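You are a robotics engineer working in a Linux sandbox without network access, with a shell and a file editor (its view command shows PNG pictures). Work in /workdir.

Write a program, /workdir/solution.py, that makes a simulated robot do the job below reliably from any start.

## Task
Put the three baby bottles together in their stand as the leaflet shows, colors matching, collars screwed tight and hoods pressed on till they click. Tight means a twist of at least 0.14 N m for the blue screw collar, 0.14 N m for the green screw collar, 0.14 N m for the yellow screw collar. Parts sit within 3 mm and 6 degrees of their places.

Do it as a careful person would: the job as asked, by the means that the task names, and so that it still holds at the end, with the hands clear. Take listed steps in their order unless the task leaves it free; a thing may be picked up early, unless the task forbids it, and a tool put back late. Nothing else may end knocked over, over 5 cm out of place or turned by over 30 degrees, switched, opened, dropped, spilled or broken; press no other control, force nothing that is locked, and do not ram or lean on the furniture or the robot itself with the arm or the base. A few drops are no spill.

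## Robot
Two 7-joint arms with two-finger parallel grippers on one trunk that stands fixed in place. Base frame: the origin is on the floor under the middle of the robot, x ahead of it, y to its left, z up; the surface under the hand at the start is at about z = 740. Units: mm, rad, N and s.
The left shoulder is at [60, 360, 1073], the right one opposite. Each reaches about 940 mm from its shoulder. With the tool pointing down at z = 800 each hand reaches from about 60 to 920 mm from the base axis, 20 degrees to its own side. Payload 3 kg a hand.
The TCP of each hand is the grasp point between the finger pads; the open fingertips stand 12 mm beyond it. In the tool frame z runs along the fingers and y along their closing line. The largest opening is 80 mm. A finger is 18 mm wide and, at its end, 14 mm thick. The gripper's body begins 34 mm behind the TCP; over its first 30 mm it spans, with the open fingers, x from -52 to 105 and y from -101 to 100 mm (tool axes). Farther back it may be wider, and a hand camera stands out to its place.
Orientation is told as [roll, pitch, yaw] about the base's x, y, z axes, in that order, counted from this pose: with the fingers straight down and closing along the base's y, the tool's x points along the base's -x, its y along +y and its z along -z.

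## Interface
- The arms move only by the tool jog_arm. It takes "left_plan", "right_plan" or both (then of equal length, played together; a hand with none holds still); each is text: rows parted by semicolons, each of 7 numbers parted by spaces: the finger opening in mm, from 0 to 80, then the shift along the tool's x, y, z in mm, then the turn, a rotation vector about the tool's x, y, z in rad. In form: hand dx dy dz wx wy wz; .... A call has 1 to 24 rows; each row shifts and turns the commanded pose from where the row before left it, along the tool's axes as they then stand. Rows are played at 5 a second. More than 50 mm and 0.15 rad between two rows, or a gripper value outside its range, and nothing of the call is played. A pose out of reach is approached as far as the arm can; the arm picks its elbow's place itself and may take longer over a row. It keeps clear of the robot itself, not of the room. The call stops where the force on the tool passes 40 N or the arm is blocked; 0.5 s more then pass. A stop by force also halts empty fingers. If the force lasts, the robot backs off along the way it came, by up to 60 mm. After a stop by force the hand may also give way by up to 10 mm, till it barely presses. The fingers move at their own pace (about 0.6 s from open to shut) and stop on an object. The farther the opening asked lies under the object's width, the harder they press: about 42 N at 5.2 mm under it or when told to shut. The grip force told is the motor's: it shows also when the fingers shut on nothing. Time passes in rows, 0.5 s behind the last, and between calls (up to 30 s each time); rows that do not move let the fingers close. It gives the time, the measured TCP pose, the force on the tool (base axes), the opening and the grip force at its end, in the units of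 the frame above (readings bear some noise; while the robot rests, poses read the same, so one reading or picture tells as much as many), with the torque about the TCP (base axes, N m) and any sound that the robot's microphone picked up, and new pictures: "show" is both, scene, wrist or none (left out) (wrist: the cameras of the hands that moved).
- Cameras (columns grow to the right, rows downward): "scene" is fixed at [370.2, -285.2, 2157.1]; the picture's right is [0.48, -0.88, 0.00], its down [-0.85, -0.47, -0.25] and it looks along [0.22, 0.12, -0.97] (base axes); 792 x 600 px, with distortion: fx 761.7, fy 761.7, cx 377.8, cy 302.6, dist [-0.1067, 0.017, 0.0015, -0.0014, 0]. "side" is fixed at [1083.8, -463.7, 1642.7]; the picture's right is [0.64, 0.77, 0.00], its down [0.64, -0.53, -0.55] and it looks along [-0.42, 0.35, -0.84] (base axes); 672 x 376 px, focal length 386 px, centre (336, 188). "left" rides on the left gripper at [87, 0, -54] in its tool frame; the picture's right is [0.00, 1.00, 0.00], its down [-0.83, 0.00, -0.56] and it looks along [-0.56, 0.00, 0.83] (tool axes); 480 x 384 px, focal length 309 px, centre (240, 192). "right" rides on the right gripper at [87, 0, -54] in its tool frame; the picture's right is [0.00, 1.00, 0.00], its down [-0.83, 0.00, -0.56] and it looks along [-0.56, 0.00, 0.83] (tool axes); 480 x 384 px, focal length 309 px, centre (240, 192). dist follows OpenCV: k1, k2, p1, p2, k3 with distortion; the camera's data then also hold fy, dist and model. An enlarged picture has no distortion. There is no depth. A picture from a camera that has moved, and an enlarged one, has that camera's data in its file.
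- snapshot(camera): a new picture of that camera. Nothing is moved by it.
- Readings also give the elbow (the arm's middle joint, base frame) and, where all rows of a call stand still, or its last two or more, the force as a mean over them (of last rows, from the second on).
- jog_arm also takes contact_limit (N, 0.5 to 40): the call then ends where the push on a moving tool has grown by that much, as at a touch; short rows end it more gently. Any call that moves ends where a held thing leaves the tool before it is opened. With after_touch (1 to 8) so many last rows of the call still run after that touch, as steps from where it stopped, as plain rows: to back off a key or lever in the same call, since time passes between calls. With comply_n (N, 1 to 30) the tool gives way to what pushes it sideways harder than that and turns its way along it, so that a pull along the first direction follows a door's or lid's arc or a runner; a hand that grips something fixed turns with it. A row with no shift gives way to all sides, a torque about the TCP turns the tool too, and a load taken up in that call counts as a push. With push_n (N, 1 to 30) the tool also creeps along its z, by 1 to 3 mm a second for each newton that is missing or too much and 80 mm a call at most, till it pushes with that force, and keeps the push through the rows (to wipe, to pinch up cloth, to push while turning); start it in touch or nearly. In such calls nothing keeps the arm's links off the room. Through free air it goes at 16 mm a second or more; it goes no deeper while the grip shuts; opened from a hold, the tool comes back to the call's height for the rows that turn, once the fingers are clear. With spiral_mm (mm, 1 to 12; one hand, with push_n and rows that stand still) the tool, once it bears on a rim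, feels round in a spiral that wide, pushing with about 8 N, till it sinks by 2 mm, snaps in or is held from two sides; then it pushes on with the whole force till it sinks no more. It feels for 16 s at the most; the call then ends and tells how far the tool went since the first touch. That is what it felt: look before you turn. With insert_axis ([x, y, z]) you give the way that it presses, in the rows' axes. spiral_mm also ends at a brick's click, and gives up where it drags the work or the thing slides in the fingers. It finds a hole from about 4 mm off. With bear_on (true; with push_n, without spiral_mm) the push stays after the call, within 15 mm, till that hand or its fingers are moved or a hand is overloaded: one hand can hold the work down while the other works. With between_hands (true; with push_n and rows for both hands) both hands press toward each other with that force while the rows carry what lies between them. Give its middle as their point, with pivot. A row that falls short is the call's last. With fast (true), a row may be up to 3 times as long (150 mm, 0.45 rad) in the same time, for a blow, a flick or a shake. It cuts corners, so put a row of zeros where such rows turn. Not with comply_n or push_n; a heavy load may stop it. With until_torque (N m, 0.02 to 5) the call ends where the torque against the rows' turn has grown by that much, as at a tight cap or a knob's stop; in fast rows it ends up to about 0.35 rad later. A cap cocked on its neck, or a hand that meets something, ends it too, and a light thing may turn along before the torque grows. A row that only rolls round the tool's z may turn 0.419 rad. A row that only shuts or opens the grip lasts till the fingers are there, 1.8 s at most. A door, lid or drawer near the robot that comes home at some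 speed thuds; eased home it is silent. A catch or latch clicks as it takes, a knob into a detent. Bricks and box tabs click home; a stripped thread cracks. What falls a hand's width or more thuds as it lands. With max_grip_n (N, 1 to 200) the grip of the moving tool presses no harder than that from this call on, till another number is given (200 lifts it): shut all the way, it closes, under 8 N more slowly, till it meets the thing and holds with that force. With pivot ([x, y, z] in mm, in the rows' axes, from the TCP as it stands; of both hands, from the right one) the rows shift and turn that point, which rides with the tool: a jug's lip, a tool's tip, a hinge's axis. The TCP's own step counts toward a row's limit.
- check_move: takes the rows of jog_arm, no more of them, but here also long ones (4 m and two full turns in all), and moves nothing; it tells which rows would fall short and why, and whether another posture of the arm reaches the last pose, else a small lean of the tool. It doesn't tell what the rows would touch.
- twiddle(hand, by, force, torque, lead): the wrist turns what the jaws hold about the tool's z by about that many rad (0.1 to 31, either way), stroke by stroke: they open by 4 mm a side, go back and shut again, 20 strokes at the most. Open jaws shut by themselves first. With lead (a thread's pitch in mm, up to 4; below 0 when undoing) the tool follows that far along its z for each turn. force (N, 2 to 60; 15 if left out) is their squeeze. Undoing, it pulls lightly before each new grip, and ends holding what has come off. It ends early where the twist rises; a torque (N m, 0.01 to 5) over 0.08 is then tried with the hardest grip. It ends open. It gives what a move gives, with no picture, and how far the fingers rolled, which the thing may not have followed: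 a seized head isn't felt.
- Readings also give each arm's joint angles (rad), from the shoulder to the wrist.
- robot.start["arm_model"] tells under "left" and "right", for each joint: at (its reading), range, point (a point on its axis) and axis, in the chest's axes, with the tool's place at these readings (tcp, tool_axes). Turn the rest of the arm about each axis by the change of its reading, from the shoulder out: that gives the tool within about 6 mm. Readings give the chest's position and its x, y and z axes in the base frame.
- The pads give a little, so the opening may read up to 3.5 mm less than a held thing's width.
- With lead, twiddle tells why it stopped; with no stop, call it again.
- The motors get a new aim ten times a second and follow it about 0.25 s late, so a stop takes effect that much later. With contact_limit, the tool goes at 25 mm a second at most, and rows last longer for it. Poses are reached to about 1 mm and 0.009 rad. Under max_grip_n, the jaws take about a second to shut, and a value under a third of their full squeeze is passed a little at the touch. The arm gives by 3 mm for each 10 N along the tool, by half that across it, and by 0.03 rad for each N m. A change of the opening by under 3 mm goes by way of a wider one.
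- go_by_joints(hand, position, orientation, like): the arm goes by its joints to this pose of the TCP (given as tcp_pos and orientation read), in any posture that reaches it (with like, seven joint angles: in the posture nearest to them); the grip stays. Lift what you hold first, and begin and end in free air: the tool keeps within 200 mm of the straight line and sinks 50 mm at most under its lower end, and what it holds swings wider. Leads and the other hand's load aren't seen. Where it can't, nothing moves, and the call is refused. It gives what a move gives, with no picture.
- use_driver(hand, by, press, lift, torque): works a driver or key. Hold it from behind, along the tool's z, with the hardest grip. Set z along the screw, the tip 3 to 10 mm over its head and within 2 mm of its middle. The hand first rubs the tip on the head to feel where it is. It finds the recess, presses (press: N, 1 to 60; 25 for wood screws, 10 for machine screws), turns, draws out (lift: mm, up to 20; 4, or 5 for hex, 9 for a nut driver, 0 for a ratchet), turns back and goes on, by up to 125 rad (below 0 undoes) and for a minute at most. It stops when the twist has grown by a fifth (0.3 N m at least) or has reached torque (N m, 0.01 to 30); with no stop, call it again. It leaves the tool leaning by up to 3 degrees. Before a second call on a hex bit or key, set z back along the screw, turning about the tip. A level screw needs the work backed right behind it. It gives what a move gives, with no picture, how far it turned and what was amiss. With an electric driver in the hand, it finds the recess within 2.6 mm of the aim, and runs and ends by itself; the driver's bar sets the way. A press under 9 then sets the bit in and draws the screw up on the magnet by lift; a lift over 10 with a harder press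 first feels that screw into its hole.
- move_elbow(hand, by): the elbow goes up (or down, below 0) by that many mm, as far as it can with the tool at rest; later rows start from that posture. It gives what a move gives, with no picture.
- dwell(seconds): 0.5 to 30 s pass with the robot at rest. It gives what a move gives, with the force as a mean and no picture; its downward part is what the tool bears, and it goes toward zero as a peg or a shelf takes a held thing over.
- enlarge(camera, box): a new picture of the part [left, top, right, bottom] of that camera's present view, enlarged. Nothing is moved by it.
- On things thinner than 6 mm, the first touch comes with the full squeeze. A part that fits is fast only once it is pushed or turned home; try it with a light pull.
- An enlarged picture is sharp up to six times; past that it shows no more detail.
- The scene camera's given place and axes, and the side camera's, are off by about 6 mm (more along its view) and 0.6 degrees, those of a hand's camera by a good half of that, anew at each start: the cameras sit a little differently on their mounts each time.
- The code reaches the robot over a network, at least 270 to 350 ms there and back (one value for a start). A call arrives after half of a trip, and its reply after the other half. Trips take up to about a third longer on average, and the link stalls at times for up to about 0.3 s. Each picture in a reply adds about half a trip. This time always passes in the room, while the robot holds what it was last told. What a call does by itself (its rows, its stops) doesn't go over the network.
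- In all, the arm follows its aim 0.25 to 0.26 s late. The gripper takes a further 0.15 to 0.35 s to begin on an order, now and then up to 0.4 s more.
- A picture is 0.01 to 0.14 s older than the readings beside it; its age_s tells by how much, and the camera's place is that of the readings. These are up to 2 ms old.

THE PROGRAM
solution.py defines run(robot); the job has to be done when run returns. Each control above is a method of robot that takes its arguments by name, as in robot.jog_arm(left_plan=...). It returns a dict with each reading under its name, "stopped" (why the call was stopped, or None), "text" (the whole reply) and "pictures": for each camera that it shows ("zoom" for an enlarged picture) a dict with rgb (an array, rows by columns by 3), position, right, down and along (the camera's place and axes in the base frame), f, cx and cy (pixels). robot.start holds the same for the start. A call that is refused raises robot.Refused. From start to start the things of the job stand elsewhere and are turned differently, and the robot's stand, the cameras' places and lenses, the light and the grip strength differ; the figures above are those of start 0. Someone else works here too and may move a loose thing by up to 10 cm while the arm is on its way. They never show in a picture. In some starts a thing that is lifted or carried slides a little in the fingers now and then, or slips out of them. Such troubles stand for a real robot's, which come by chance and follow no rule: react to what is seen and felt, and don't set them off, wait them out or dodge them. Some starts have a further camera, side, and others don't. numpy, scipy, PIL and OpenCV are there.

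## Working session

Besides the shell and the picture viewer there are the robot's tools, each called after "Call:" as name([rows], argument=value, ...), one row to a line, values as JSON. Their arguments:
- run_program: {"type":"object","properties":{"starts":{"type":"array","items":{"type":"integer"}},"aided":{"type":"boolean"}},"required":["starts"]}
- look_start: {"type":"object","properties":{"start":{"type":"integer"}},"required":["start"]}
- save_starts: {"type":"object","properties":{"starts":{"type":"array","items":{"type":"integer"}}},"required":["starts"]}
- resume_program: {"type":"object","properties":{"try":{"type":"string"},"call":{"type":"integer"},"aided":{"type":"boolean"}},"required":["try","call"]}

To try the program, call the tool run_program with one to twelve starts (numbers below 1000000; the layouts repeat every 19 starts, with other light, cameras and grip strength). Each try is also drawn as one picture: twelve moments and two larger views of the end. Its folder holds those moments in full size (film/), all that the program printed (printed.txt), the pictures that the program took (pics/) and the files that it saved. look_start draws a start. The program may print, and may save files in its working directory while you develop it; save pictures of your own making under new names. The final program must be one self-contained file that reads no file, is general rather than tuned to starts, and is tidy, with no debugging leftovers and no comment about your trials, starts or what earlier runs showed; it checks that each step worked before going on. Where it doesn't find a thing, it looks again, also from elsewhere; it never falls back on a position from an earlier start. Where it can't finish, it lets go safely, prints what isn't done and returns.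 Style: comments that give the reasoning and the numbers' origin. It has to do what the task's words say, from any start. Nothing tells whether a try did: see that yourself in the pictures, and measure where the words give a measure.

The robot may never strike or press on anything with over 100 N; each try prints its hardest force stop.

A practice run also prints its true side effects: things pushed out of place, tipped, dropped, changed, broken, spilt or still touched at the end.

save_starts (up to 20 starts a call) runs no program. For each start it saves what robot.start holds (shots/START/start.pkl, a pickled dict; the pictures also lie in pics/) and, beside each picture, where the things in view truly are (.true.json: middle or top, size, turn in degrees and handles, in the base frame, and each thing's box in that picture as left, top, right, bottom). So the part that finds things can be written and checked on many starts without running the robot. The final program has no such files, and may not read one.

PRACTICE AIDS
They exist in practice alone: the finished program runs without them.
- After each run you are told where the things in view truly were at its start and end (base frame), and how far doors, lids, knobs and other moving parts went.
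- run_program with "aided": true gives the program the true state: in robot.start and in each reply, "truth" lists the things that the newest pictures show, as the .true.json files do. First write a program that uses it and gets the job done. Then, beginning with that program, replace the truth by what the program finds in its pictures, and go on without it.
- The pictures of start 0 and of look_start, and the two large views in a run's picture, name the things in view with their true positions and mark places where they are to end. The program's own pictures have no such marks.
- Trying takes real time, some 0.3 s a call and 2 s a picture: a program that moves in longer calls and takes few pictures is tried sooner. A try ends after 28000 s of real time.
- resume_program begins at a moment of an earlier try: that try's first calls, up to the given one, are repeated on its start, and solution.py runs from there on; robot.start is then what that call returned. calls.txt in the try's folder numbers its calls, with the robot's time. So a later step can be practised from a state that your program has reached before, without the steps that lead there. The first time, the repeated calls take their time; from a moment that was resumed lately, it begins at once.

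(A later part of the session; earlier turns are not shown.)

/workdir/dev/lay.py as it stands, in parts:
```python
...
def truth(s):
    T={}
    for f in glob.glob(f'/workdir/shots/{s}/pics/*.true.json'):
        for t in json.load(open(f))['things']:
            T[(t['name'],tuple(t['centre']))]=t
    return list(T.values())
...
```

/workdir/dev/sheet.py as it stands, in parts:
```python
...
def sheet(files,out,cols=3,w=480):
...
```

View /workdir/dev/sheet.png

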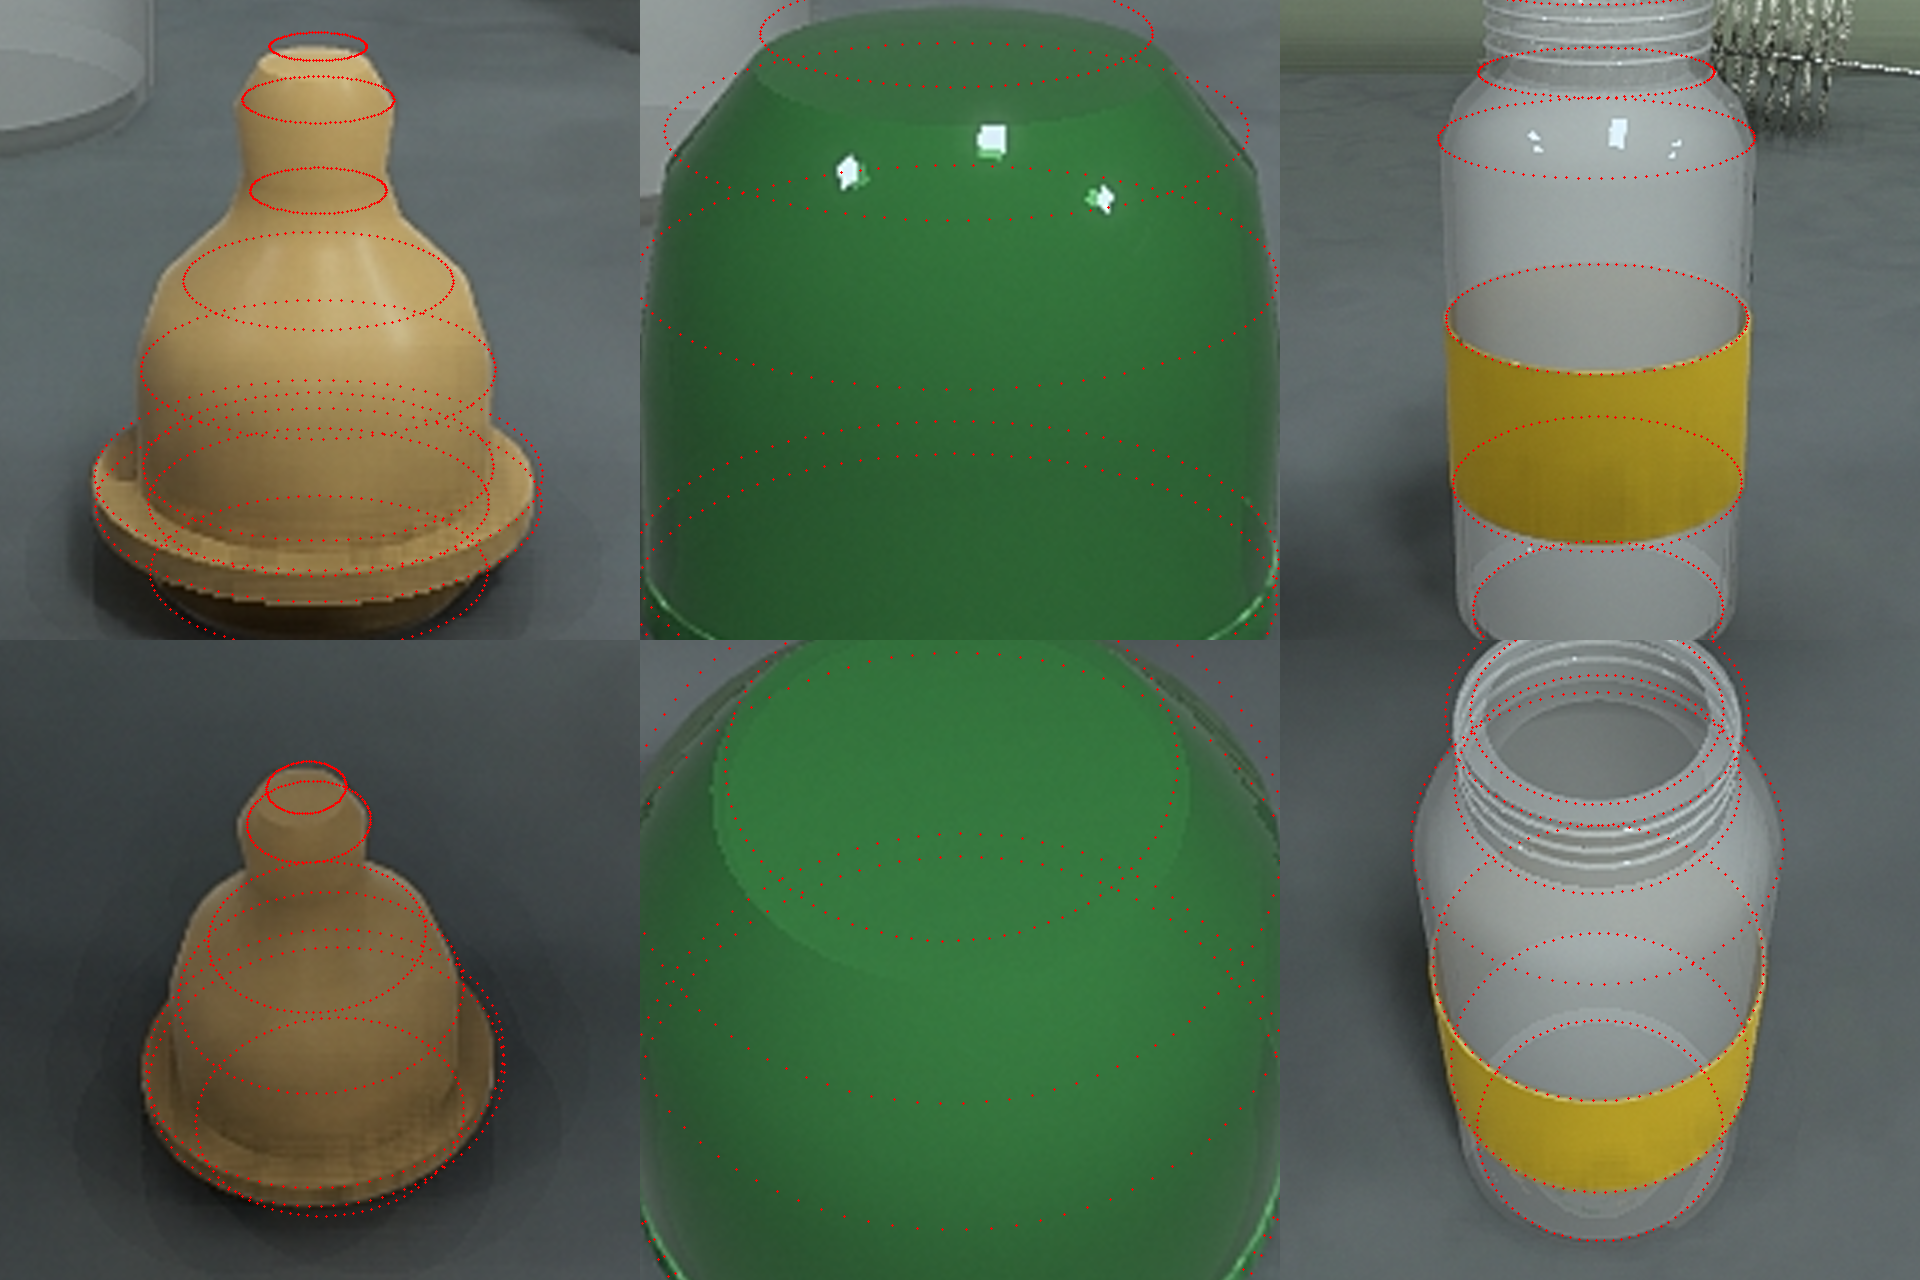

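```bash
cd /workdir; cat > src/00_head.py <<'EOF'
"""Put three baby bottles together in their stand.

The leaflet's order is kept: bottles into the rings of their colour, nipples
onto the necks, collars screwed on, hoods pressed on. Every part is a turned
body of one colour, so it is found and measured by fitting its known outline
to the colour edges in the hand cameras' pictures.

Units are mm, rad and N, in the base frame unless a name says otherwise.
"""
import copy
import itertools
from dataclasses import dataclass, replace

import cv2
import numpy as np
from scipy.ndimage import map_coordinates
from scipy.spatial.transform import Rotation

TABLE = 740.0
UP = np.array([0.0, 0.0, 1.0])
COLOURS = ("blue", "green", "yellow")


class Trouble(Exception):
    """A step did not go as planned; the caller may try it afresh."""


def unit(vector):
    return vector / np.linalg.norm(vector)


def turn(rotation_vector):
    return Rotation.from_rotvec(rotation_vector).as_matrix()


def turn_between(a, b):
    """The smallest rotation that takes the unit vector a to b."""
    axis = np.cross(a, b)
    if np.linalg.norm(axis) < 1e-9:
        return np.eye(3) if a @ b > 0 else turn(np.pi * unit(np.cross(a, [0.6, 0.8, 0.0])))
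    return turn(unit(axis) * np.arctan2(np.linalg.norm(axis), a @ b))


def gap(a, b):
    """The level distance between two points."""
    return float(np.hypot(a[0] - b[0], a[1] - b[1]))


def wrap(angle):
    return (angle + np.pi) % (2 * np.pi) - np.pi

EOF
cat > src/10_things.py <<'EOF'

# --------------------------------------------------------------------------
# The things
# --------------------------------------------------------------------------

def circles(profile, count=48):
    """Points on the circles (radius, height) of a turned body."""
    angle = np.linspace(0, 2 * np.pi, count, endpoint=False)
    return np.vstack([np.c_[r * np.cos(angle), r * np.sin(angle), np.full(count, z)]
                      for r, z in profile])


class Shape:
    """A turned body, as measured in close-up pictures.

    `coloured` lists its coloured convex pieces and `bore` the circles of a
    hole that one can look through; a `sleeve` is open at the end that faces
    the camera, because the clear bottle stands in it.
    """

    def __init__(self, radius, height, coloured, bore=(), sleeve=False):
        self.radius, self.height, self.sleeve = radius, height, sleeve
        self.pieces = [circles(piece) for piece in coloured]
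        self.bore = [circles([circle]) for circle in bore]
        heights = [z for piece in coloured for _, z in piece]
        self.coloured_middle = (min(heights) + max(heights)) / 2


SHAPES = {
    "ring": Shape(29.6, 22, [[(29.6, 0), (29.6, 22)]], bore=[(26.5, 0), (26.5, 22)]),
    "bottle": Shape(24.5, 108, [[(24.7, 25), (24.7, 55)]], bore=[(24.7, 25), (24.7, 55)], sleeve=True),
    "nipple": Shape(17, 42, [[(16.8, 6), (16.8, 8.4)],
                             [(13.3, 8.4), (13.3, 17), (11.2, 24), (5.8, 29.5)],
                             [(5.2, 29.5), (5.7, 37.5), (3.8, 41)]]),
    "collar": Shape(24, 16, [[(23.8, 0), (23.8, 10.5)], [(19.9, 10.5), (19.9, 16)]],
                    bore=[(14, 16), (19, 0)]),
    "hood": Shape(24.5, 44, [[(24.5, 0), (24.3, 3), (23.2, 26), (21.2, 34.5), (15, 41.5)]]),
}


@dataclass(eq=False)
class Thing:
    """A part or a ring: `foot` is the middle of its underside, `axis` points to its top."""
    kind: str
    colour: str
    foot: np.ndarray
    axis: np.ndarray = None

    def __post_init__(self):
        self.shape = SHAPES[self.kind]
        self.axis = UP if self.axis is None else self.axis

    def __str__(self):
        return self.kind if self.kind == "nipple" else f"{self.colour} {self.kind}"

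    def place(self, points):
        return self.foot + points @ turn_between(UP, self.axis).T

    def at(self, height):
        return self.foot + height * self.axis

    def moved(self, shift, tip=(0, 0, 0), about=None):
        """A copy, tipped by a rotation vector about a point and then shifted."""
        rotation, about = turn(tip), self.foot if about is None else about
        return replace(self, foot=about + rotation @ (self.foot - about) + shift, axis=rotation @ self.axis)

EOF
cat > src/20_vision.py <<'EOF'

# --------------------------------------------------------------------------
# Seeing
# --------------------------------------------------------------------------

# The paints' RGB relative to the grey table's, read off pictures.
PAINT = {"blue": (0.61, 1, 1.46), "green": (0.58, 1, 0.59),
         "yellow": (1.28, 1, 0.32), "amber": (1.31, 1, 0.63)}
# Two colour differences that are zero for every grey, in light or shade.
CHROMA = np.array([[1, -1, 0], [0.5, 0.5, -1]], np.float32)


class View:
    """A picture and the camera that took it."""

    def __init__(self, picture):
        self.rgb = np.asarray(picture["rgb"], np.float32)
        self.size = np.array(self.rgb.shape[1::-1])
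        self.position = np.array(picture["position"], float)
        self.axes = np.array([picture[name] for name in ("right", "down", "along")], float)
        self.focal = np.array([picture["f"], picture.get("fy", picture["f"])], float)
        self.centre = np.array([picture["cx"], picture["cy"]], float)
        self.distortion = np.array(picture.get("dist", np.zeros(5)), float)
        self.signal, self.mask, self.grey = {}, {}, None

    def corrected(self, error):
        """The same view with the camera shifted and turned, in its own axes, by error[:3] and error[3:]."""
        view = copy.copy(self)
        view.position = self.position + error[:3] @ self.axes
        view.axes = turn(error[3:]) @ self.axes
        return view

    def project(self, points):
        local = (points - self.position) @ self.axes.T
        flat = local[..., :2] / np.maximum(local[..., 2:], 1.0)
        if self.distortion.any():
            k1, k2, p1, p2, k3 = self.distortion
            x, y = flat[..., 0], flat[..., 1]
            rr = x * x + y * y
            radial = 1 + rr * (k1 + rr * (k2 + rr * k3))
            flat = np.stack([x * radial + 2 * p1 * x * y + p2 * (rr + 2 * x * x),
                             y * radial + 2 * p2 * x * y + p1 * (rr + 2 * y * y)], -1)
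        return flat * self.focal + self.centre

    def on_level(self, pixel, height):
        """Where the ray through a pixel meets a level plane; None if it runs too flat."""
        flat = ((np.asarray(pixel, float) - self.centre) / self.focal).reshape(1, 1, 2)
        ray = np.append(cv2.undistortPoints(flat, np.eye(3), self.distortion), 1) @ self.axes
        if ray[2] > -0.2 or height >= self.position[2]:
            return None
        return self.position + ray * (height - self.position[2]) / ray[2]

    def scale(self, point):
        """Pixels per mm at a point."""
        return self.focal[0] / max((point - self.position) @ self.axes[2], 20.0)

    def shows(self, pixels, border=2):
        return np.all((pixels >= border) & (pixels < self.size - 1 - border), axis=-1)

    def table_colour(self):
        """The median colour over the middle of the work area, which is mostly bare table."""
        x, y = np.meshgrid(np.arange(620, 860, 6), np.arange(-450, 451, 6))
        pixels = self.project(np.c_[x.ravel(), y.ravel(), np.full(x.size, TABLE)])
        column, row = pixels[self.shows(pixels)].astype(int).T
        return np.median(self.rgb[row, column], axis=0)

    def sort_colours(self, table_colour):
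        """Work out, for each paint, how much of it each pixel has (signal) and which pixels are of it (mask)."""
        rgb = cv2.GaussianBlur(self.rgb, (0, 0), 0.7) / table_colour.astype(np.float32)
        self.grey = rgb.mean(axis=2)
        chroma = rgb @ CHROMA.T
        strength = np.linalg.norm(chroma, axis=2) + 1e-6
        # The paints' saturation is 0.6 to 1; half of that cuts blurred edges in the middle and
        # leaves out what shimmers through a bottle. The offset quiets the grain in deep shade.
        vivid = strength / (self.grey + 0.05) > 0.28
        for name, paint in PAINT.items():
            self.signal[name] = chroma @ unit(CHROMA @ np.float32(paint))
            self.mask[name] = vivid & (self.signal[name] > np.cos(0.5) * strength)
        # Yellow and amber share their hue, but yellow has less than half as much blue as green.
        # Its blurred fringe is as pale as amber, so it takes in two pixels around it.
        deep = self.mask["yellow"] & (rgb[..., 2] + 0.04 < 0.48 * (rgb[..., 1] + 0.04))
        deep = cv2.morphologyEx(deep.astype(np.uint8), cv2.MORPH_OPEN, np.ones((2, 2), np.uint8))
        near_deep = cv2.dilate(deep, np.ones((5, 5), np.uint8)) > 0
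        self.mask["yellow"] &= near_deep
        self.mask["amber"] &= ~near_deep


class Outline:
    """The convex outline that some points have in a picture."""

    def __init__(self, points, pixels):
        order = cv2.convexHull(pixels.astype(np.float32), returnPoints=False)[:, 0]
        self.points, self.pixels = points[order], pixels[order]
        side = np.roll(self.pixels, -1, axis=0) - self.pixels
        self.lengths = np.linalg.norm(side, axis=1) + 1e-9
        self.normals = np.c_[side[:, 1], -side[:, 0]] / self.lengths[:, None]

    def outside(self, pixels):
        """How far pixels lie outside (below 0: inside)."""
        return (pixels @ self.normals.T - np.sum(self.pixels * self.normals, axis=1)).max(axis=1)

    def samples(self):
        """Points of the body and outward normals, some three pixels apart along the outline."""
        run = np.r_[0, np.cumsum(self.lengths)]
        where = np.linspace(0, run[-1], int(np.clip(run[-1] / 3, 12, 120)), endpoint=False)
        side = np.searchsorted(run, where, side="right") - 1
        share = ((where - run[side]) / self.lengths[side])[:, None]
        following = np.roll(self.points, -1, axis=0)
        return self.points[side] * (1 - share) + following[side] * share, self.normals[side]


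def outlines(view, thing):
    """The outlines of a thing's coloured pieces, and those whose common part is cut out of them."""
    bore = thing.shape.bore
    if thing.shape.sleeve:
        height = (view.position - thing.foot) @ thing.axis
        bore = bore[:1] if height < bore[0][0, 2] else bore[1:] if height > bore[1][0, 2] else []
    return [[Outline(points, view.project(thing.place(points))) for points in group]
            for group in (thing.shape.pieces, bore)]


def contour(view, thing):
    """Points (in the thing's frame) where its colour should end, and the way out of it in the picture."""
    pieces, holes = outlines(view, thing)
    points, normals = [], []
    for outline in pieces + holes:
        point, normal = outline.samples()
        pixels = view.project(thing.place(point))
        keep = view.shows(pixels)
        if outline in pieces:
            for other in pieces:
                keep &= other.outside(pixels) > -0.3
            if holes:
                keep &= np.max([hole.outside(pixels) for hole in holes], axis=0) > 2
        else:
            normal = -normal
            keep &= np.min([piece.outside(pixels) for piece in pieces], axis=0) < -2
            for other in holes:
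                keep &= other.outside(pixels) < 0.3
        points.append(point[keep])
        normals.append(normal[keep])
    return np.vstack(points), np.vstack(normals)


def sample(image, pixels, order=1):
    return map_coordinates(image, [pixels[..., 1], pixels[..., 0]], order=order, mode="nearest")


def find_edges(view, thing, reach):
    """Search `reach` mm to both sides of the contour for where the thing's colour really ends.

    Gives the contour points with an edge, their normals, the edges' pixels and
    the number of points that were tried.
    """
    points, normals = contour(view, thing)
    pixels = view.project(thing.place(points))
    span = max(reach * view.scale(thing.at(thing.shape.coloured_middle)), 2.0)
    steps = np.arange(-span - 1, span + 1.01, 0.5)
    lines = pixels[:, None] + steps[:, None] * normals[:, None]
    ahead = normals[:, None]
    signal, mask = view.signal[thing.colour], view.mask[thing.colour].view(np.uint8)
    fall = sample(signal, lines - ahead) - sample(signal, lines + ahead)
    # Shading makes steps inside a colour too; an edge has the paint behind it and none before it.
    is_edge = (sample(mask, lines - 2 * ahead, 0) > 0) & (sample(mask, lines + 3 * ahead, 0) == 0)
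    best = np.argmax((fall * is_edge)[:, 1:-1], axis=1) + 1
    index = np.arange(len(points))
    before, peak, after = (fall[index, best + k] for k in (-1, 0, 1))
    found = is_edge[index, best] & (peak > 0.02) & (peak >= before) & (peak >= after)
    offset = steps[best] + 0.25 * (before - after) / np.minimum(before - 2 * peak + after, -1e-6)
    return points[found], normals[found], (pixels + offset[:, None] * normals)[found], len(points)


def fit(model, spread, reaches=(6, 3, 1.5)):
    """Find the numbers x for which model(x), a list of (view, thing), fits the colour edges best.

    `spread` tells how far from zero each number is expected to lie. Also gives,
    for each pair, the share of its contour that lies on an edge.
    """
    spread = np.asarray(spread, float)
    x = np.zeros(len(spread))
    for reach in reaches:
        edges = [find_edges(view, thing, reach) for view, thing in model(x)]

        def misses(x):
            return [np.sum((view.project(thing.place(points)) - pixels) * normals, axis=1)
                    for (view, thing), (points, normals, pixels, _) in zip(model(x), edges)]

        start = np.concatenate(misses(x))
        slopes = np.stack([(np.concatenate(misses(x + step)) - start) * 100
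                           for step in np.diag(spread / 100)], axis=1)
        step, weights = np.zeros(len(x)), np.ones(len(start))
        for _ in range(8):
            # Neighbouring edges err together, so each counts as if it were good to two pixels.
            weighted = slopes.T * weights / 2.0 ** 2
            step = -np.linalg.solve(weighted @ slopes + np.eye(len(x)), weighted @ start + x / spread)
            miss = np.abs(start + slopes @ step)
            usual = max(1.5 * np.median(miss), 0.5) if len(miss) else 1.0
            weights = 1 / (1 + (miss / usual) ** 2) ** 2
        x = x + step * spread
    shares = [np.sum(np.abs(miss) < max(1.0, 0.7 * view.scale(thing.foot))) / max(tried, 20)
              for miss, (view, thing), (*_, tried) in zip(misses(x), model(x), edges)]
    return x, np.array(shares)


def overlap(view, thing):
    """How well the thing's drawn shape and its colour's pixels there agree, from 0 to 1."""
    pieces, holes = outlines(view, thing)
    corners = np.vstack([piece.pixels for piece in pieces])
    if view.shows(corners).mean() < 0.75:
        return 0.0
    halo = max(4 * view.scale(thing.foot), 3)
    low = np.maximum(corners.min(axis=0) - halo, 0).astype(int)
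    high = np.minimum(corners.max(axis=0) + halo + 1, view.size).astype(int)

    def drawn(outline):
        canvas = np.zeros((high - low)[::-1], np.uint8)
        return cv2.fillConvexPoly(canvas, np.int32((outline.pixels - low) * 16), 1, shift=4) > 0

    body = np.any([drawn(piece) for piece in pieces], axis=0)
    near = cv2.distanceTransform(np.uint8(~body), cv2.DIST_L2, 3) < halo
    if holes:
        body &= ~np.all([drawn(hole) for hole in holes], axis=0)
    seen = view.mask[thing.colour][low[1]:high[1], low[0]:high[0]] & near
    return np.sum(body & seen) / max(np.sum(body | seen), 1)


def settle(view, thing, reaches=(6, 3, 1.5)):
    """Slide a standing thing over its level onto its edges; gives it and the share that fits."""
    x, shares = fit(lambda x: [(view, thing.moved([*x, 0]))], [20, 20], reaches)
    return thing.moved([*x, 0]), shares[0]


def blobs(view, colour):
    """The middles of the patches of one colour; a long patch may be two things and gives its ends too."""
    count, labels, stats, middles = cv2.connectedComponentsWithStats(view.mask[colour].view(np.uint8))
    for index in range(1, count):
        point = view.on_level(middles[index], TABLE + 20)
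        if point is None or not in_work_area(point):
            continue
        # Parts show 400 to 3500 square mm of their paint.
        area = stats[index, cv2.CC_STAT_AREA] / view.scale(point) ** 2
        if 120 < area < 12000:
            yield middles[index]
            pixels = np.argwhere(labels == index)[:, ::-1] - middles[index]
            variance, directions = np.linalg.eigh(np.cov(pixels.T))
            if area > 1200 and variance[1] > 2 * variance[0]:
                yield from (middles[index] + side * np.sqrt(variance[1]) * directions[:, 1] for side in (-1, 1))


def in_work_area(point):
    """Ahead of the robot and within the 940 mm that an arm reaches, with some to spare."""
    return point[0] > 400 and np.hypot(point[0] - 60, abs(point[1]) - 360) < 1000


def detect(view, kind, colour, level=TABLE):
    """All places on a level where an upright thing of this kind and colour fits the picture, with their overlap."""
    found = []
    for pixel in blobs(view, colour):
        middle = view.on_level(pixel, level + SHAPES[kind].coloured_middle)
        if middle is None:
            continue
        if kind == "bottle":
            # Only the near side of the band shows, and its middle lies 19 mm before the axis.
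            middle[:2] += 19 * unit(middle[:2] - view.position[:2])
        thing, share = settle(view, Thing(kind, colour, np.array([*middle[:2], level])), (10, 4, 2))
        score = overlap(view, thing) if share > 0.3 else 0
        if score > 0.5:
            found.append((thing, score, share))
    return found

EOF
cat > dev/load.py <<'EOF'
import glob,pickle,json,sys,time
def load(upto='99'):
    src=''.join(open(f).read() for f in sorted(glob.glob('/workdir/src/*.py')) if f.split('/')[-1][:2]<=upto)
    import types
    m=types.ModuleType('sol'); sys.modules['sol']=m; open('/tmp/sol.py','w').write(src); exec(compile(src,'/tmp/sol.py','exec'),m.__dict__); return m
EOF
cat > dev/t_detect.py <<'EOF'
import sys; sys.path.insert(0,'/workdir/dev')
from load import *; from lay import truth
import numpy as np
S=load('20')
def tk(t):
    n=t['name']; 
    kind='bottle' if 'baby bottle' in n and 'stand' not in n else 'nipple' if 'nipple' in n else 'collar' if 'collar' in n else 'hood' if 'hood' in n else None
    return kind,('amber' if kind=='nipple' else n.split()[0])
stat={}
t0=time.time()
for s in range(19):
    st=pickle.load(open(f'/workdir/shots/{s}/start.pkl','rb')); T=[]
    for t in truth(s):
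        k,c=tk(t)
        if k: T.append((k,c,np.array(t['centre'][:2])))
        elif 'stand' in t['name']:
            a=np.radians(t['yaw'])
            for i,c in enumerate(S.COLOURS): T.append(('ring',c,np.array(t['centre'][:2])+(i-1)*76*np.array([np.cos(a),np.sin(a)])))
    for cam,pic in st['pictures'].items():
        v=S.View(pic); v.sort_colours(v.table_colour())
        for kind in S.SHAPES:
            for c in (['amber'] if kind=='nipple' else S.COLOURS):
                for th,sc,sh in S.detect(v,kind,c,746 if kind=='ring' else 740):
                    d=min([np.linalg.norm(p-th.foot[:2]) for k,cc,p in T if k==kind and cc==c]+[999])
                    stat.setdefault(('hand' if cam in('left','right') else cam,kind,d<25),[]).append((sc,sh,d))
print(time.time()-t0)
for k in sorted(stat):
    a=np.array(stat[k]); print(k,len(a),'iou',np.percentile(a[:,0],[5,25,50,95,100]).round(2),'share',np.percentile(a[:,1],[5,25,50,95,100]).round(2),'d',np.percentile(a[:,2],[50,95]).round(1))
EOF
python3 dev/t_detect.py
```

```text
125.37663745880127
('hand', 'bottle', np.False_) 40 iou [0.5  0.52 0.55 0.66 0.74] share [0.31 0.33 0.37 0.42 0.48] d [291.3 604.1]
('hand', 'bottle', np.True_) 86 iou [0.83 0.88 0.9  0.93 0.93] share [0.69 0.75 0.94 1.   1.  ] d [3.3 8.4]
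('hand', 'collar', np.False_) 111 iou [0.52 0.58 0.64 0.76 0.81] share [0.3  0.33 0.35 0.46 0.5 ] d [391. 687.]
('hand', 'collar', np.True_) 67 iou [0.72 0.8  0.83 0.88 0.95] share [0.62 0.71 0.81 0.92 0.96] d [3.1 7.6]
('hand', 'hood', np.False_) 139 iou [0.52 0.59 0.63 0.72 0.78] share [0.32 0.38 0.42 0.51 0.54] d [405.5 711.4]
('hand', 'hood', np.True_) 55 iou [0.77 0.86 0.9  0.94 0.95] share [0.41 0.52 0.6  0.84 1.  ] d [3.4 7.1]
('hand', 'nipple', np.True_) 59 iou [0.85 0.93 0.94 0.97 0.97] share [0.83 0.97 1.   1.   1.  ] d [2.9 7.4]
('hand', 'ring', np.False_) 1 iou [0.55 0.55 0.55 0.55 0.55] share [0.31 0.31 0.31 0.31 0.31] d [507.6 507.6]
('hand', 'ring', np.True_) 81 iou [0.72 0.8  0.83 0.9  0.92] share [0.65 0.86 0.95 1.   1.  ] d [3.6 7.9]
('scene', 'bottle', np.False_) 3 iou [0.53 0.62 0.73 0.83 0.84] share [0.65 0.77 0.92 0.99 1.  ] d [ 28.6 206.9]
('scene', 'bottle', np.True_) 32 iou [0.52 0.64 0.76 0.88 0.89] share [0.63 0.75 0.94 1.   1.  ] d [ 8.5 23.8]
('scene', 'collar', np.False_) 50 iou [0.52 0.55 0.57 0.61 0.76] share [0.34 0.37 0.39 0.57 0.68] d [540.8 743.6]
('scene', 'collar', np.True_) 50 iou [0.61 0.68 0.72 0.79 0.8 ] share [0.64 0.8  0.88 1.   1.  ] d [ 6.1 21.7]
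('scene', 'hood', np.False_) 54 iou [0.62 0.67 0.69 0.83 0.86] share [0.36 0.46 0.5  0.7  0.91] d [548.6 765.7]
('scene', 'hood', np.True_) 50 iou [0.72 0.8  0.87 0.93 0.96] share [0.4  0.47 0.56 0.71 0.8 ] d [ 8.7 20.7]
('scene', 'nipple', np.False_) 12 iou [0.59 0.7  0.71 0.83 0.95] share [0.31 0.35 0.38 0.74 1.  ] d [392.3 640.2]
('scene', 'nipple', np.True_) 55 iou [0.75 0.92 0.95 0.97 0.98] share [0.65 0.88 1.   1.   1.  ] d [ 7.1 21.3]
('scene', 'ring', np.True_) 31 iou [0.58 0.6  0.64 0.73 0.77] share [0.82 0.9  0.96 1.   1.  ] d [ 8.1 21.7]
('side', 'bottle', np.False_) 56 iou [0.51 0.58 0.66 0.88 0.96] share [0.35 0.4  0.45 0.9  1.  ] d [317.7 720.9]
('side', 'bottle', np.True_) 64 iou [0.68 0.78 0.84 0.91 0.93] share [0.6 0.7 0.8 1.  1. ] d [ 6.6 17.2]
('side', 'collar', np.False_) 126 iou [0.52 0.56 0.61 0.81 0.82] share [0.34 0.39 0.42 0.58 0.65] d [383.9 764.3]
('side', 'collar', np.True_) 52 iou [0.59 0.67 0.74 0.95 0.96] share [0.58 0.68 0.79 1.   1.  ] d [ 5.5 12.3]
('side', 'hood', np.False_) 99 iou [0.52 0.56 0.62 0.73 0.79] share [0.38 0.48 0.52 0.65 0.7 ] d [410.6 720.3]
('side', 'hood', np.True_) 56 iou [0.62 0.77 0.86 0.93 0.95] share [0.4  0.65 0.77 1.   1.  ] d [ 5.1 15.4]
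('side', 'nipple', np.False_) 11 iou [0.51 0.55 0.56 0.7  0.77] share [0.31 0.33 0.36 0.44 0.45] d [277.7 897.7]
('side', 'nipple', np.True_) 53 iou [0.74 0.84 0.87 0.96 0.97] share [0.73 0.85 0.95 1.   1.  ] d [ 5.1 11.4]
('side', 'ring', np.False_) 28 iou [0.53 0.56 0.61 0.75 0.78] share [0.31 0.34 0.38 0.64 0.65] d [362.3 578. ]
('side', 'ring', np.True_) 70 iou [0.57 0.65 0.7  0.87 0.96] share [0.49 0.84 0.93 1.   1.  ] d [ 6.  16.2]
```

```bash
cd /workdir; cat > dev/t_prof.py <<'EOF'
import sys; sys.path.insert(0,'/workdir/dev')
from load import *
import numpy as np,cv2
from scipy.optimize import least_squares
S=load('20'); np.set_printoptions(precision=2,suppress=True)
D=pickle.load(open('/workdir/runs/012_start13/data.pkl','rb')); fix=np.load('/workdir/dev/fix13.npy')
tc=S.View(D[9]['pic']).table_colour(); print(tc)
V=[]
for d in D:
    v=S.View(d['pic']).corrected(fix); v.sort_colours(tc); V.append(v)
ims=[]
def show(v,th,reach=3):
    p,n,q,N=S.find_edges(v,th,reach); c,_=S.contour(v,th); c=v.project(th.place(c))
    lo=c.min(0)-8; sz=(c.max(0)-lo+8).max(); k=380/sz
    im=cv2.warpAffine(np.uint8(v.rgb[...,::-1]),np.array([[k,0,-k*lo[0]],[0,k,-k*lo[1]]]),(380,380),flags=cv2.INTER_CUBIC)
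    im=np.uint8(np.clip(im*1.4,0,255))
    for a in c: cv2.circle(im,tuple(np.int32((a-lo)*k+.5)),1,(0,0,255),-1)
    for a in q: cv2.circle(im,tuple(np.int32((a-lo)*k+.5)),1,(255,255,255),-1)
    ims.append(im)
for kind,col,xy,idx,z in (('hood','green',(683,-342),(17,18,19,20,13),740),('nipple','amber',(647,-240),(13,15,16,11,9),740),('collar','yellow',(569,-288),(3,5,7,9,11),740),('bottle','yellow',(785,-303),(21,23,19,17),740),('ring','yellow',(703,-58),(25,),746)):
    for i in idx:
        th=S.Thing(kind,col,np.array([*xy,z],float)); t2,sh=S.settle(V[i],th)
        print(kind,i,t2.foot[:2]-xy,round(sh,2),round(S.overlap(V[i],t2),2)); show(V[i],t2)
cv2.imwrite('/workdir/dev/sheet.png',np.vstack([np.hstack(ims[i:i+5]) for i in range(0,20,5)]))
EOF
python3 dev/t_prof.py
```

```text
[86. 97. 86.]
hood 17 [-0.53  0.14] 0.46 0.88
hood 18 [-0.32  0.28] 0.48 0.91
hood 19 [-0.39 -0.41] 0.77 0.89
hood 20 [-0.29 -0.34] 0.44 0.92
hood 13 [-1.17  0.34] 0.75 0.89
nipple 13 [-0.34  0.38] 1.0 0.95
nipple 15 [-1.62  0.08] 0.86 0.91
nipple 16 [-0.76  0.37] 0.8 0.92
nipple 11 [-0.29 -0.34] 0.93 0.88
nipple 9 [-0.74 -0.23] 1.0 0.94
collar 3 [0.05 0.31] 0.92 0.9
collar 5 [0.29 0.24] 0.92 0.89
collar 7 [0.02 0.7 ] 0.89 0.89
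collar 9 [-0.18  0.13] 0.93 0.87
collar 11 [0.16 0.07] 0.85 0.97
bottle 21 [ 0.04 -0.07] 0.98 0.9
bottle 23 [ 1.96 -0.18] 1.0 0.96
bottle 19 [ 5.6  -0.32] 1.0 0.94
bottle 17 [ 0.36 -0.36] 0.83 0.91
ring 25 [-1.04  0.28] 0.79 0.8
```

View /workdir/dev/sheet.png

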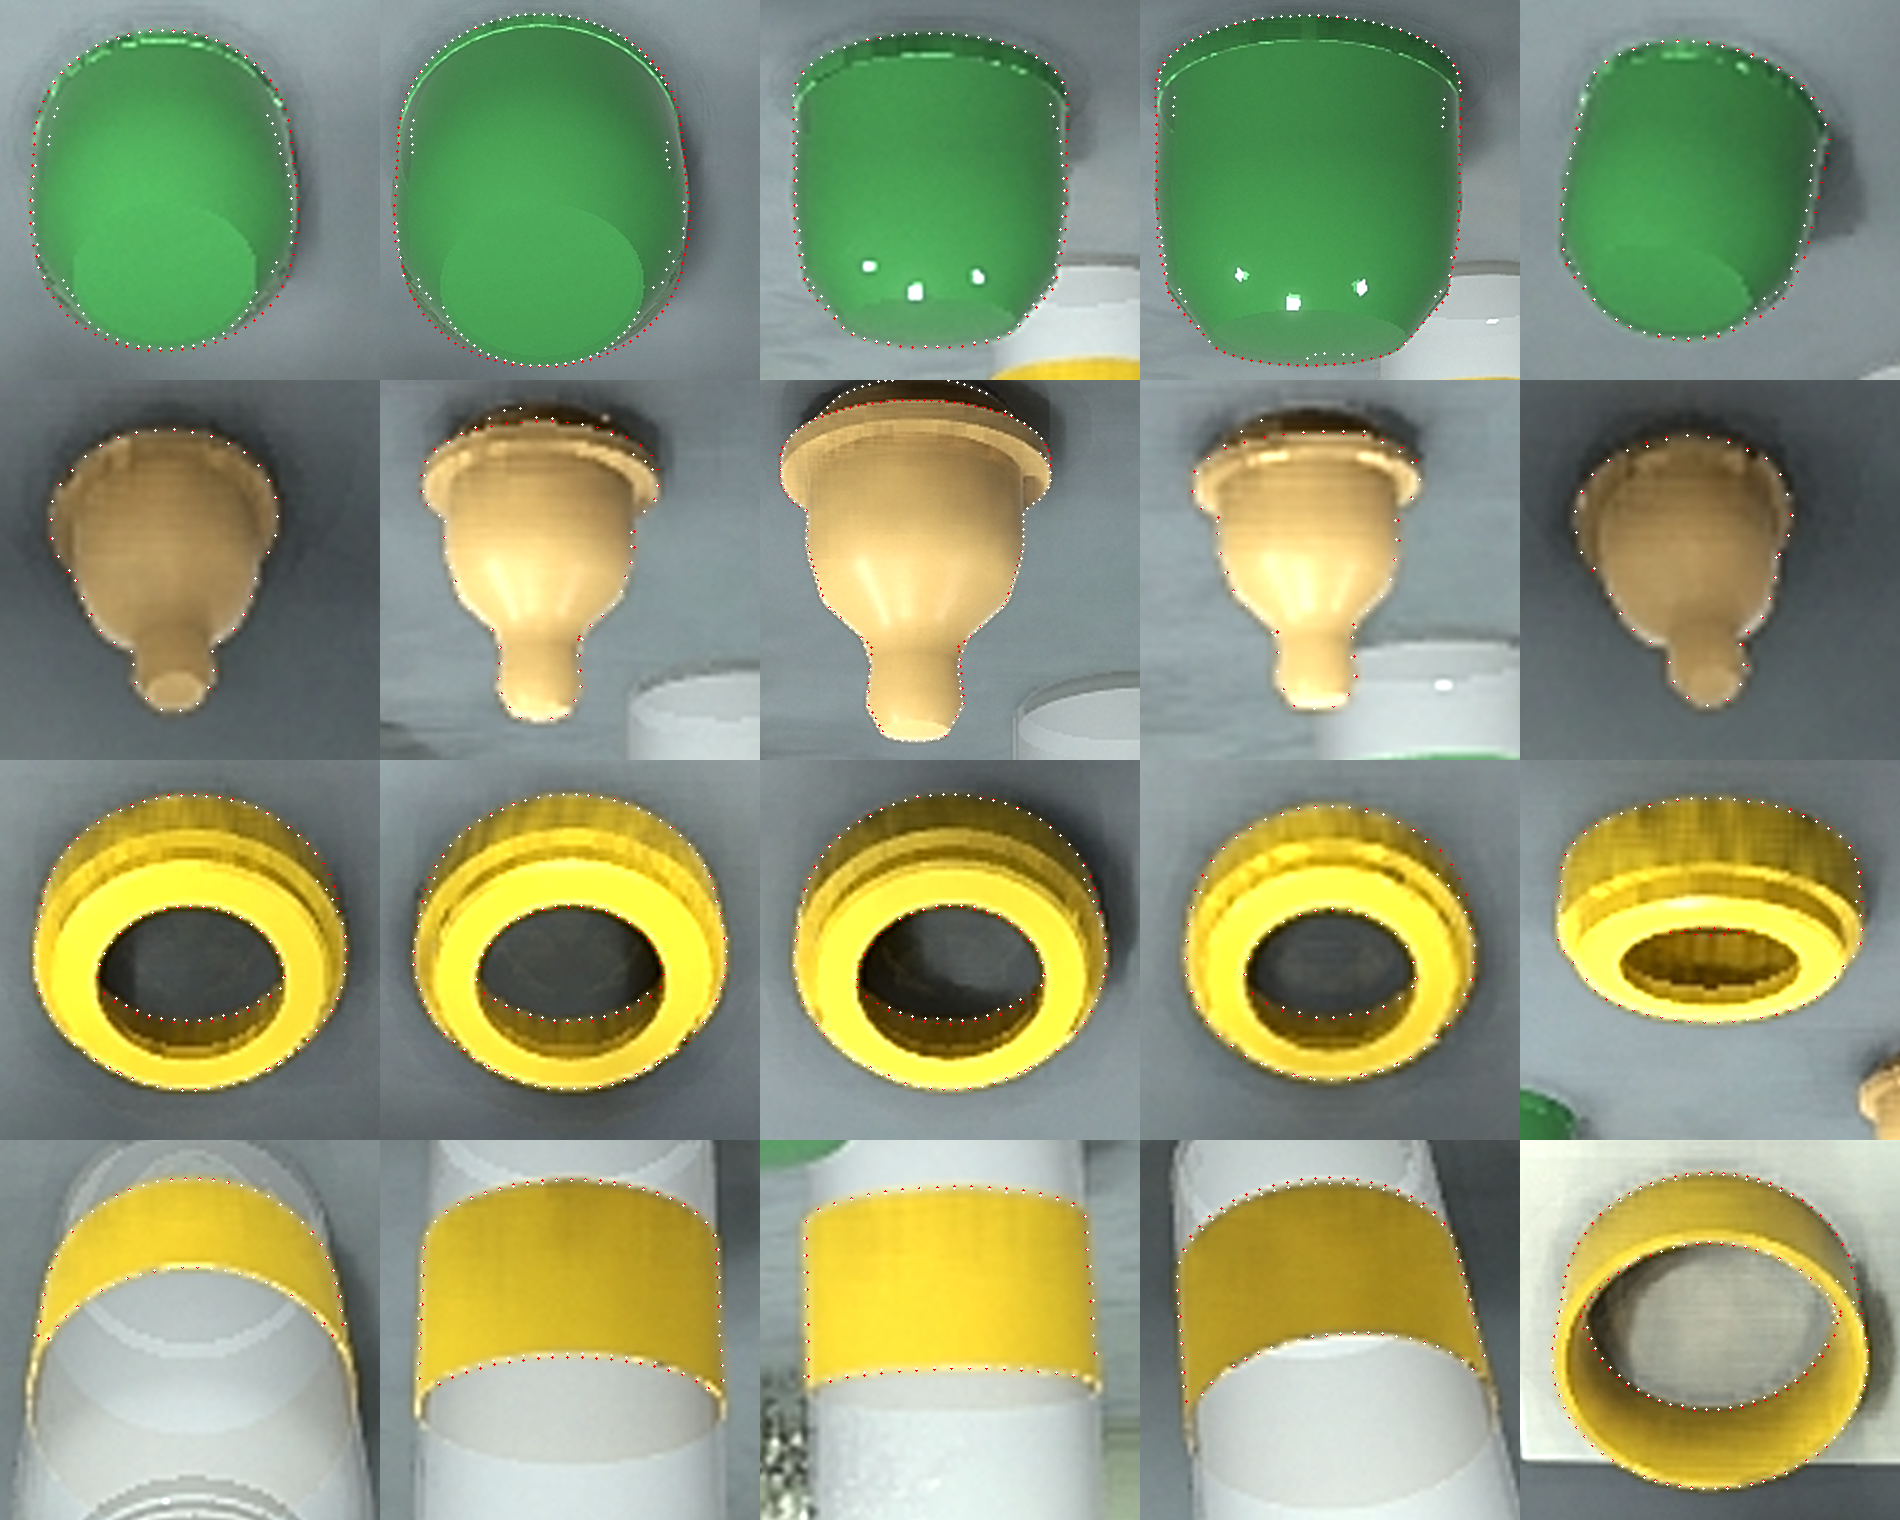

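```bash
cd /workdir; df -h . | tail -1; du -sh runs; ls runs/012_start13 runs/012_start13/pics | head -30; head -c 900 runs/012_start13/calls.txt; echo; cat runs/012_start13/pics/$(ls runs/012_start13/pics | grep json | sed -n 12p) | head -c 700; python3 -c "
import pickle
s=pickle.load(open('shots/0/start.pkl','rb')); print(s.keys()); print(s['text'][-900:])"; grep -h "stop=[^N]" runs/0*/printed.txt | sed 's/.*stop=//' | cut -c1-260 | sed 's/[0-9.]\+/N/g' | sort | uniq -c | sort -rn | head -20
```

```text
/dev/vda        252G  1.6G   80G   2% /
124M	runs
runs/012_start13:
calls.txt
data.pkl
film
film.png
pics
printed.txt
solution.py

runs/012_start13/pics:
000_left.json
000_left.png
000_right.json
000_right.png
000_scene.json
000_scene.png
000_side.json
000_side.png
003_left.json
003_left.png
006_left.json
006_left.png
010_left.json
010_left.png
017_right.json
017_right.png
018_zoom.json
018_zoom.png
023_right.json
023_right.png
1 1.2 s jog_arm
2 5.0 s jog_arm
3 6.4 s jog_arm
4 10.2 s jog_arm
5 11.7 s jog_arm
6 15.5 s jog_arm
7 19.1 s jog_arm
8 20.6 s jog_arm
9 24.5 s jog_arm
10 25.6 s jog_arm
11 29.2 s jog_arm
12 30.5 s jog_arm
13 31.9 s jog_arm
14 32.3 s enlarge
15 33.7 s jog_arm
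16 36.5 s jog_arm
17 37.8 s jog_arm
18 39.2 s jog_arm
19 39.6 s enlarge
20 41.0 s jog_arm
21 46.0 s jog_arm
22 47.2 s jog_arm
23 48.7 s jog_arm
24 49.2 s enlarge
25 50.5 s jog_arm
26 53.3 s jog_arm
27 54.4 s jog_arm
28 55.8 s jog_arm
29 56.2 s enlarge
30 57.4 s jog_arm
31 59.8 s jog_arm
32 61.8 s jog_arm
33 63.2 s jog_arm
34 63.7 s enlarge
35 65.5 s jog_arm
36 69.0 s jog_arm
37 70.0 s jog_arm
38 71.5 s jog_arm
39 72.0 s enlarge
40 73.9 s jog_arm
41 75.7 s jog_arm
42 77.9 s jog_arm
43 79.3 s jog_arm
44 79.8 s enlarge
45 81.4 s jog_arm
46 84.5 s jog_arm
47 85.8 s jog_arm
48 87.2 s jog_arm
49 87.8 s enlarge
50 89.2 s jog_arm
51 91.3 s jo
{"position": [525.5, -183.7, 914.7], "right": [0.9303, 0.3668, 0.0013], "down": [0.3021, -0.7682, 0.5645], "along": [0.208, -0.5248, -0.8254], "f": 309.0, "cx": 240.0, "cy": 192.0, "age_s": 0.092}dict_keys(['stopped', 'text', 'clock', 'left_tcp_pos', 'left_orientation', 'left_contact_force', 'left_torque', 'left_width', 'left_gripper_force', 'left_joint angles', 'left_elbow', 'right_tcp_pos', 'right_orientation', 'right_contact_force', 'right_torque', 'right_width', 'right_gripper_force', 'right_joint angles', 'right_elbow', 'chest position', 'chest axes', 'pictures', 'arm_model'])
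clock: 0.0
left_tcp_pos: [545.6, 244.4, 1026.6]
left_orientation: [0.0, 0.0, 0.0]
left_contact_force: [0.6, 0.1, 0.3]
left_torque: [0.01, 0.01, 0.0]
left_width: 79.8
left_gripper_force: 0.0
left_joint angles: [0.143, -0.093, 0.091, 2.299, 0.01, 0.935, 0.227]
left_elbow: [109.1, 344.4, 1394.9]
right_tcp_pos: [548.5, -233.3, 1033.9]
right_orientation: [0.0, 0.0, 0.0]
right_contact_force: [0.3, -0.9, 0.4]
right_torque: [0.0, 0.0, -0.02]
right_width: 80.2
right_gripper_force: 0.1
right_joint angles: [0.162, -0.086, 0.091, 2.269, 0.009, 0.956, 0.246]
right_elbow: [113.0, -344.8, 1394.2]
chest position: [-0.1, 0.0, 1073.2]
chest axes: [[1.0, 0.0, 0.0], [0.0, 1.0, 0.0], [0.0, 0.0, 1.0]]
     15 stopped in row N (right hand): the torque grew by the amount asked; the commanded pose is now the measured one []
      3 stopped in row N (right hand): the force on the tool changed by as much as was asked; the commanded pose now lies on the row's line, as far along as the tool got []
      1 stopped in row N (right hand): the force on the tool changed by as much as was asked; the commanded pose now lies on the row's line, as far along as the tool got ["right joints allow a turn about the tool's z of: [N, -N]", "stopped in row N (right hand)
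```

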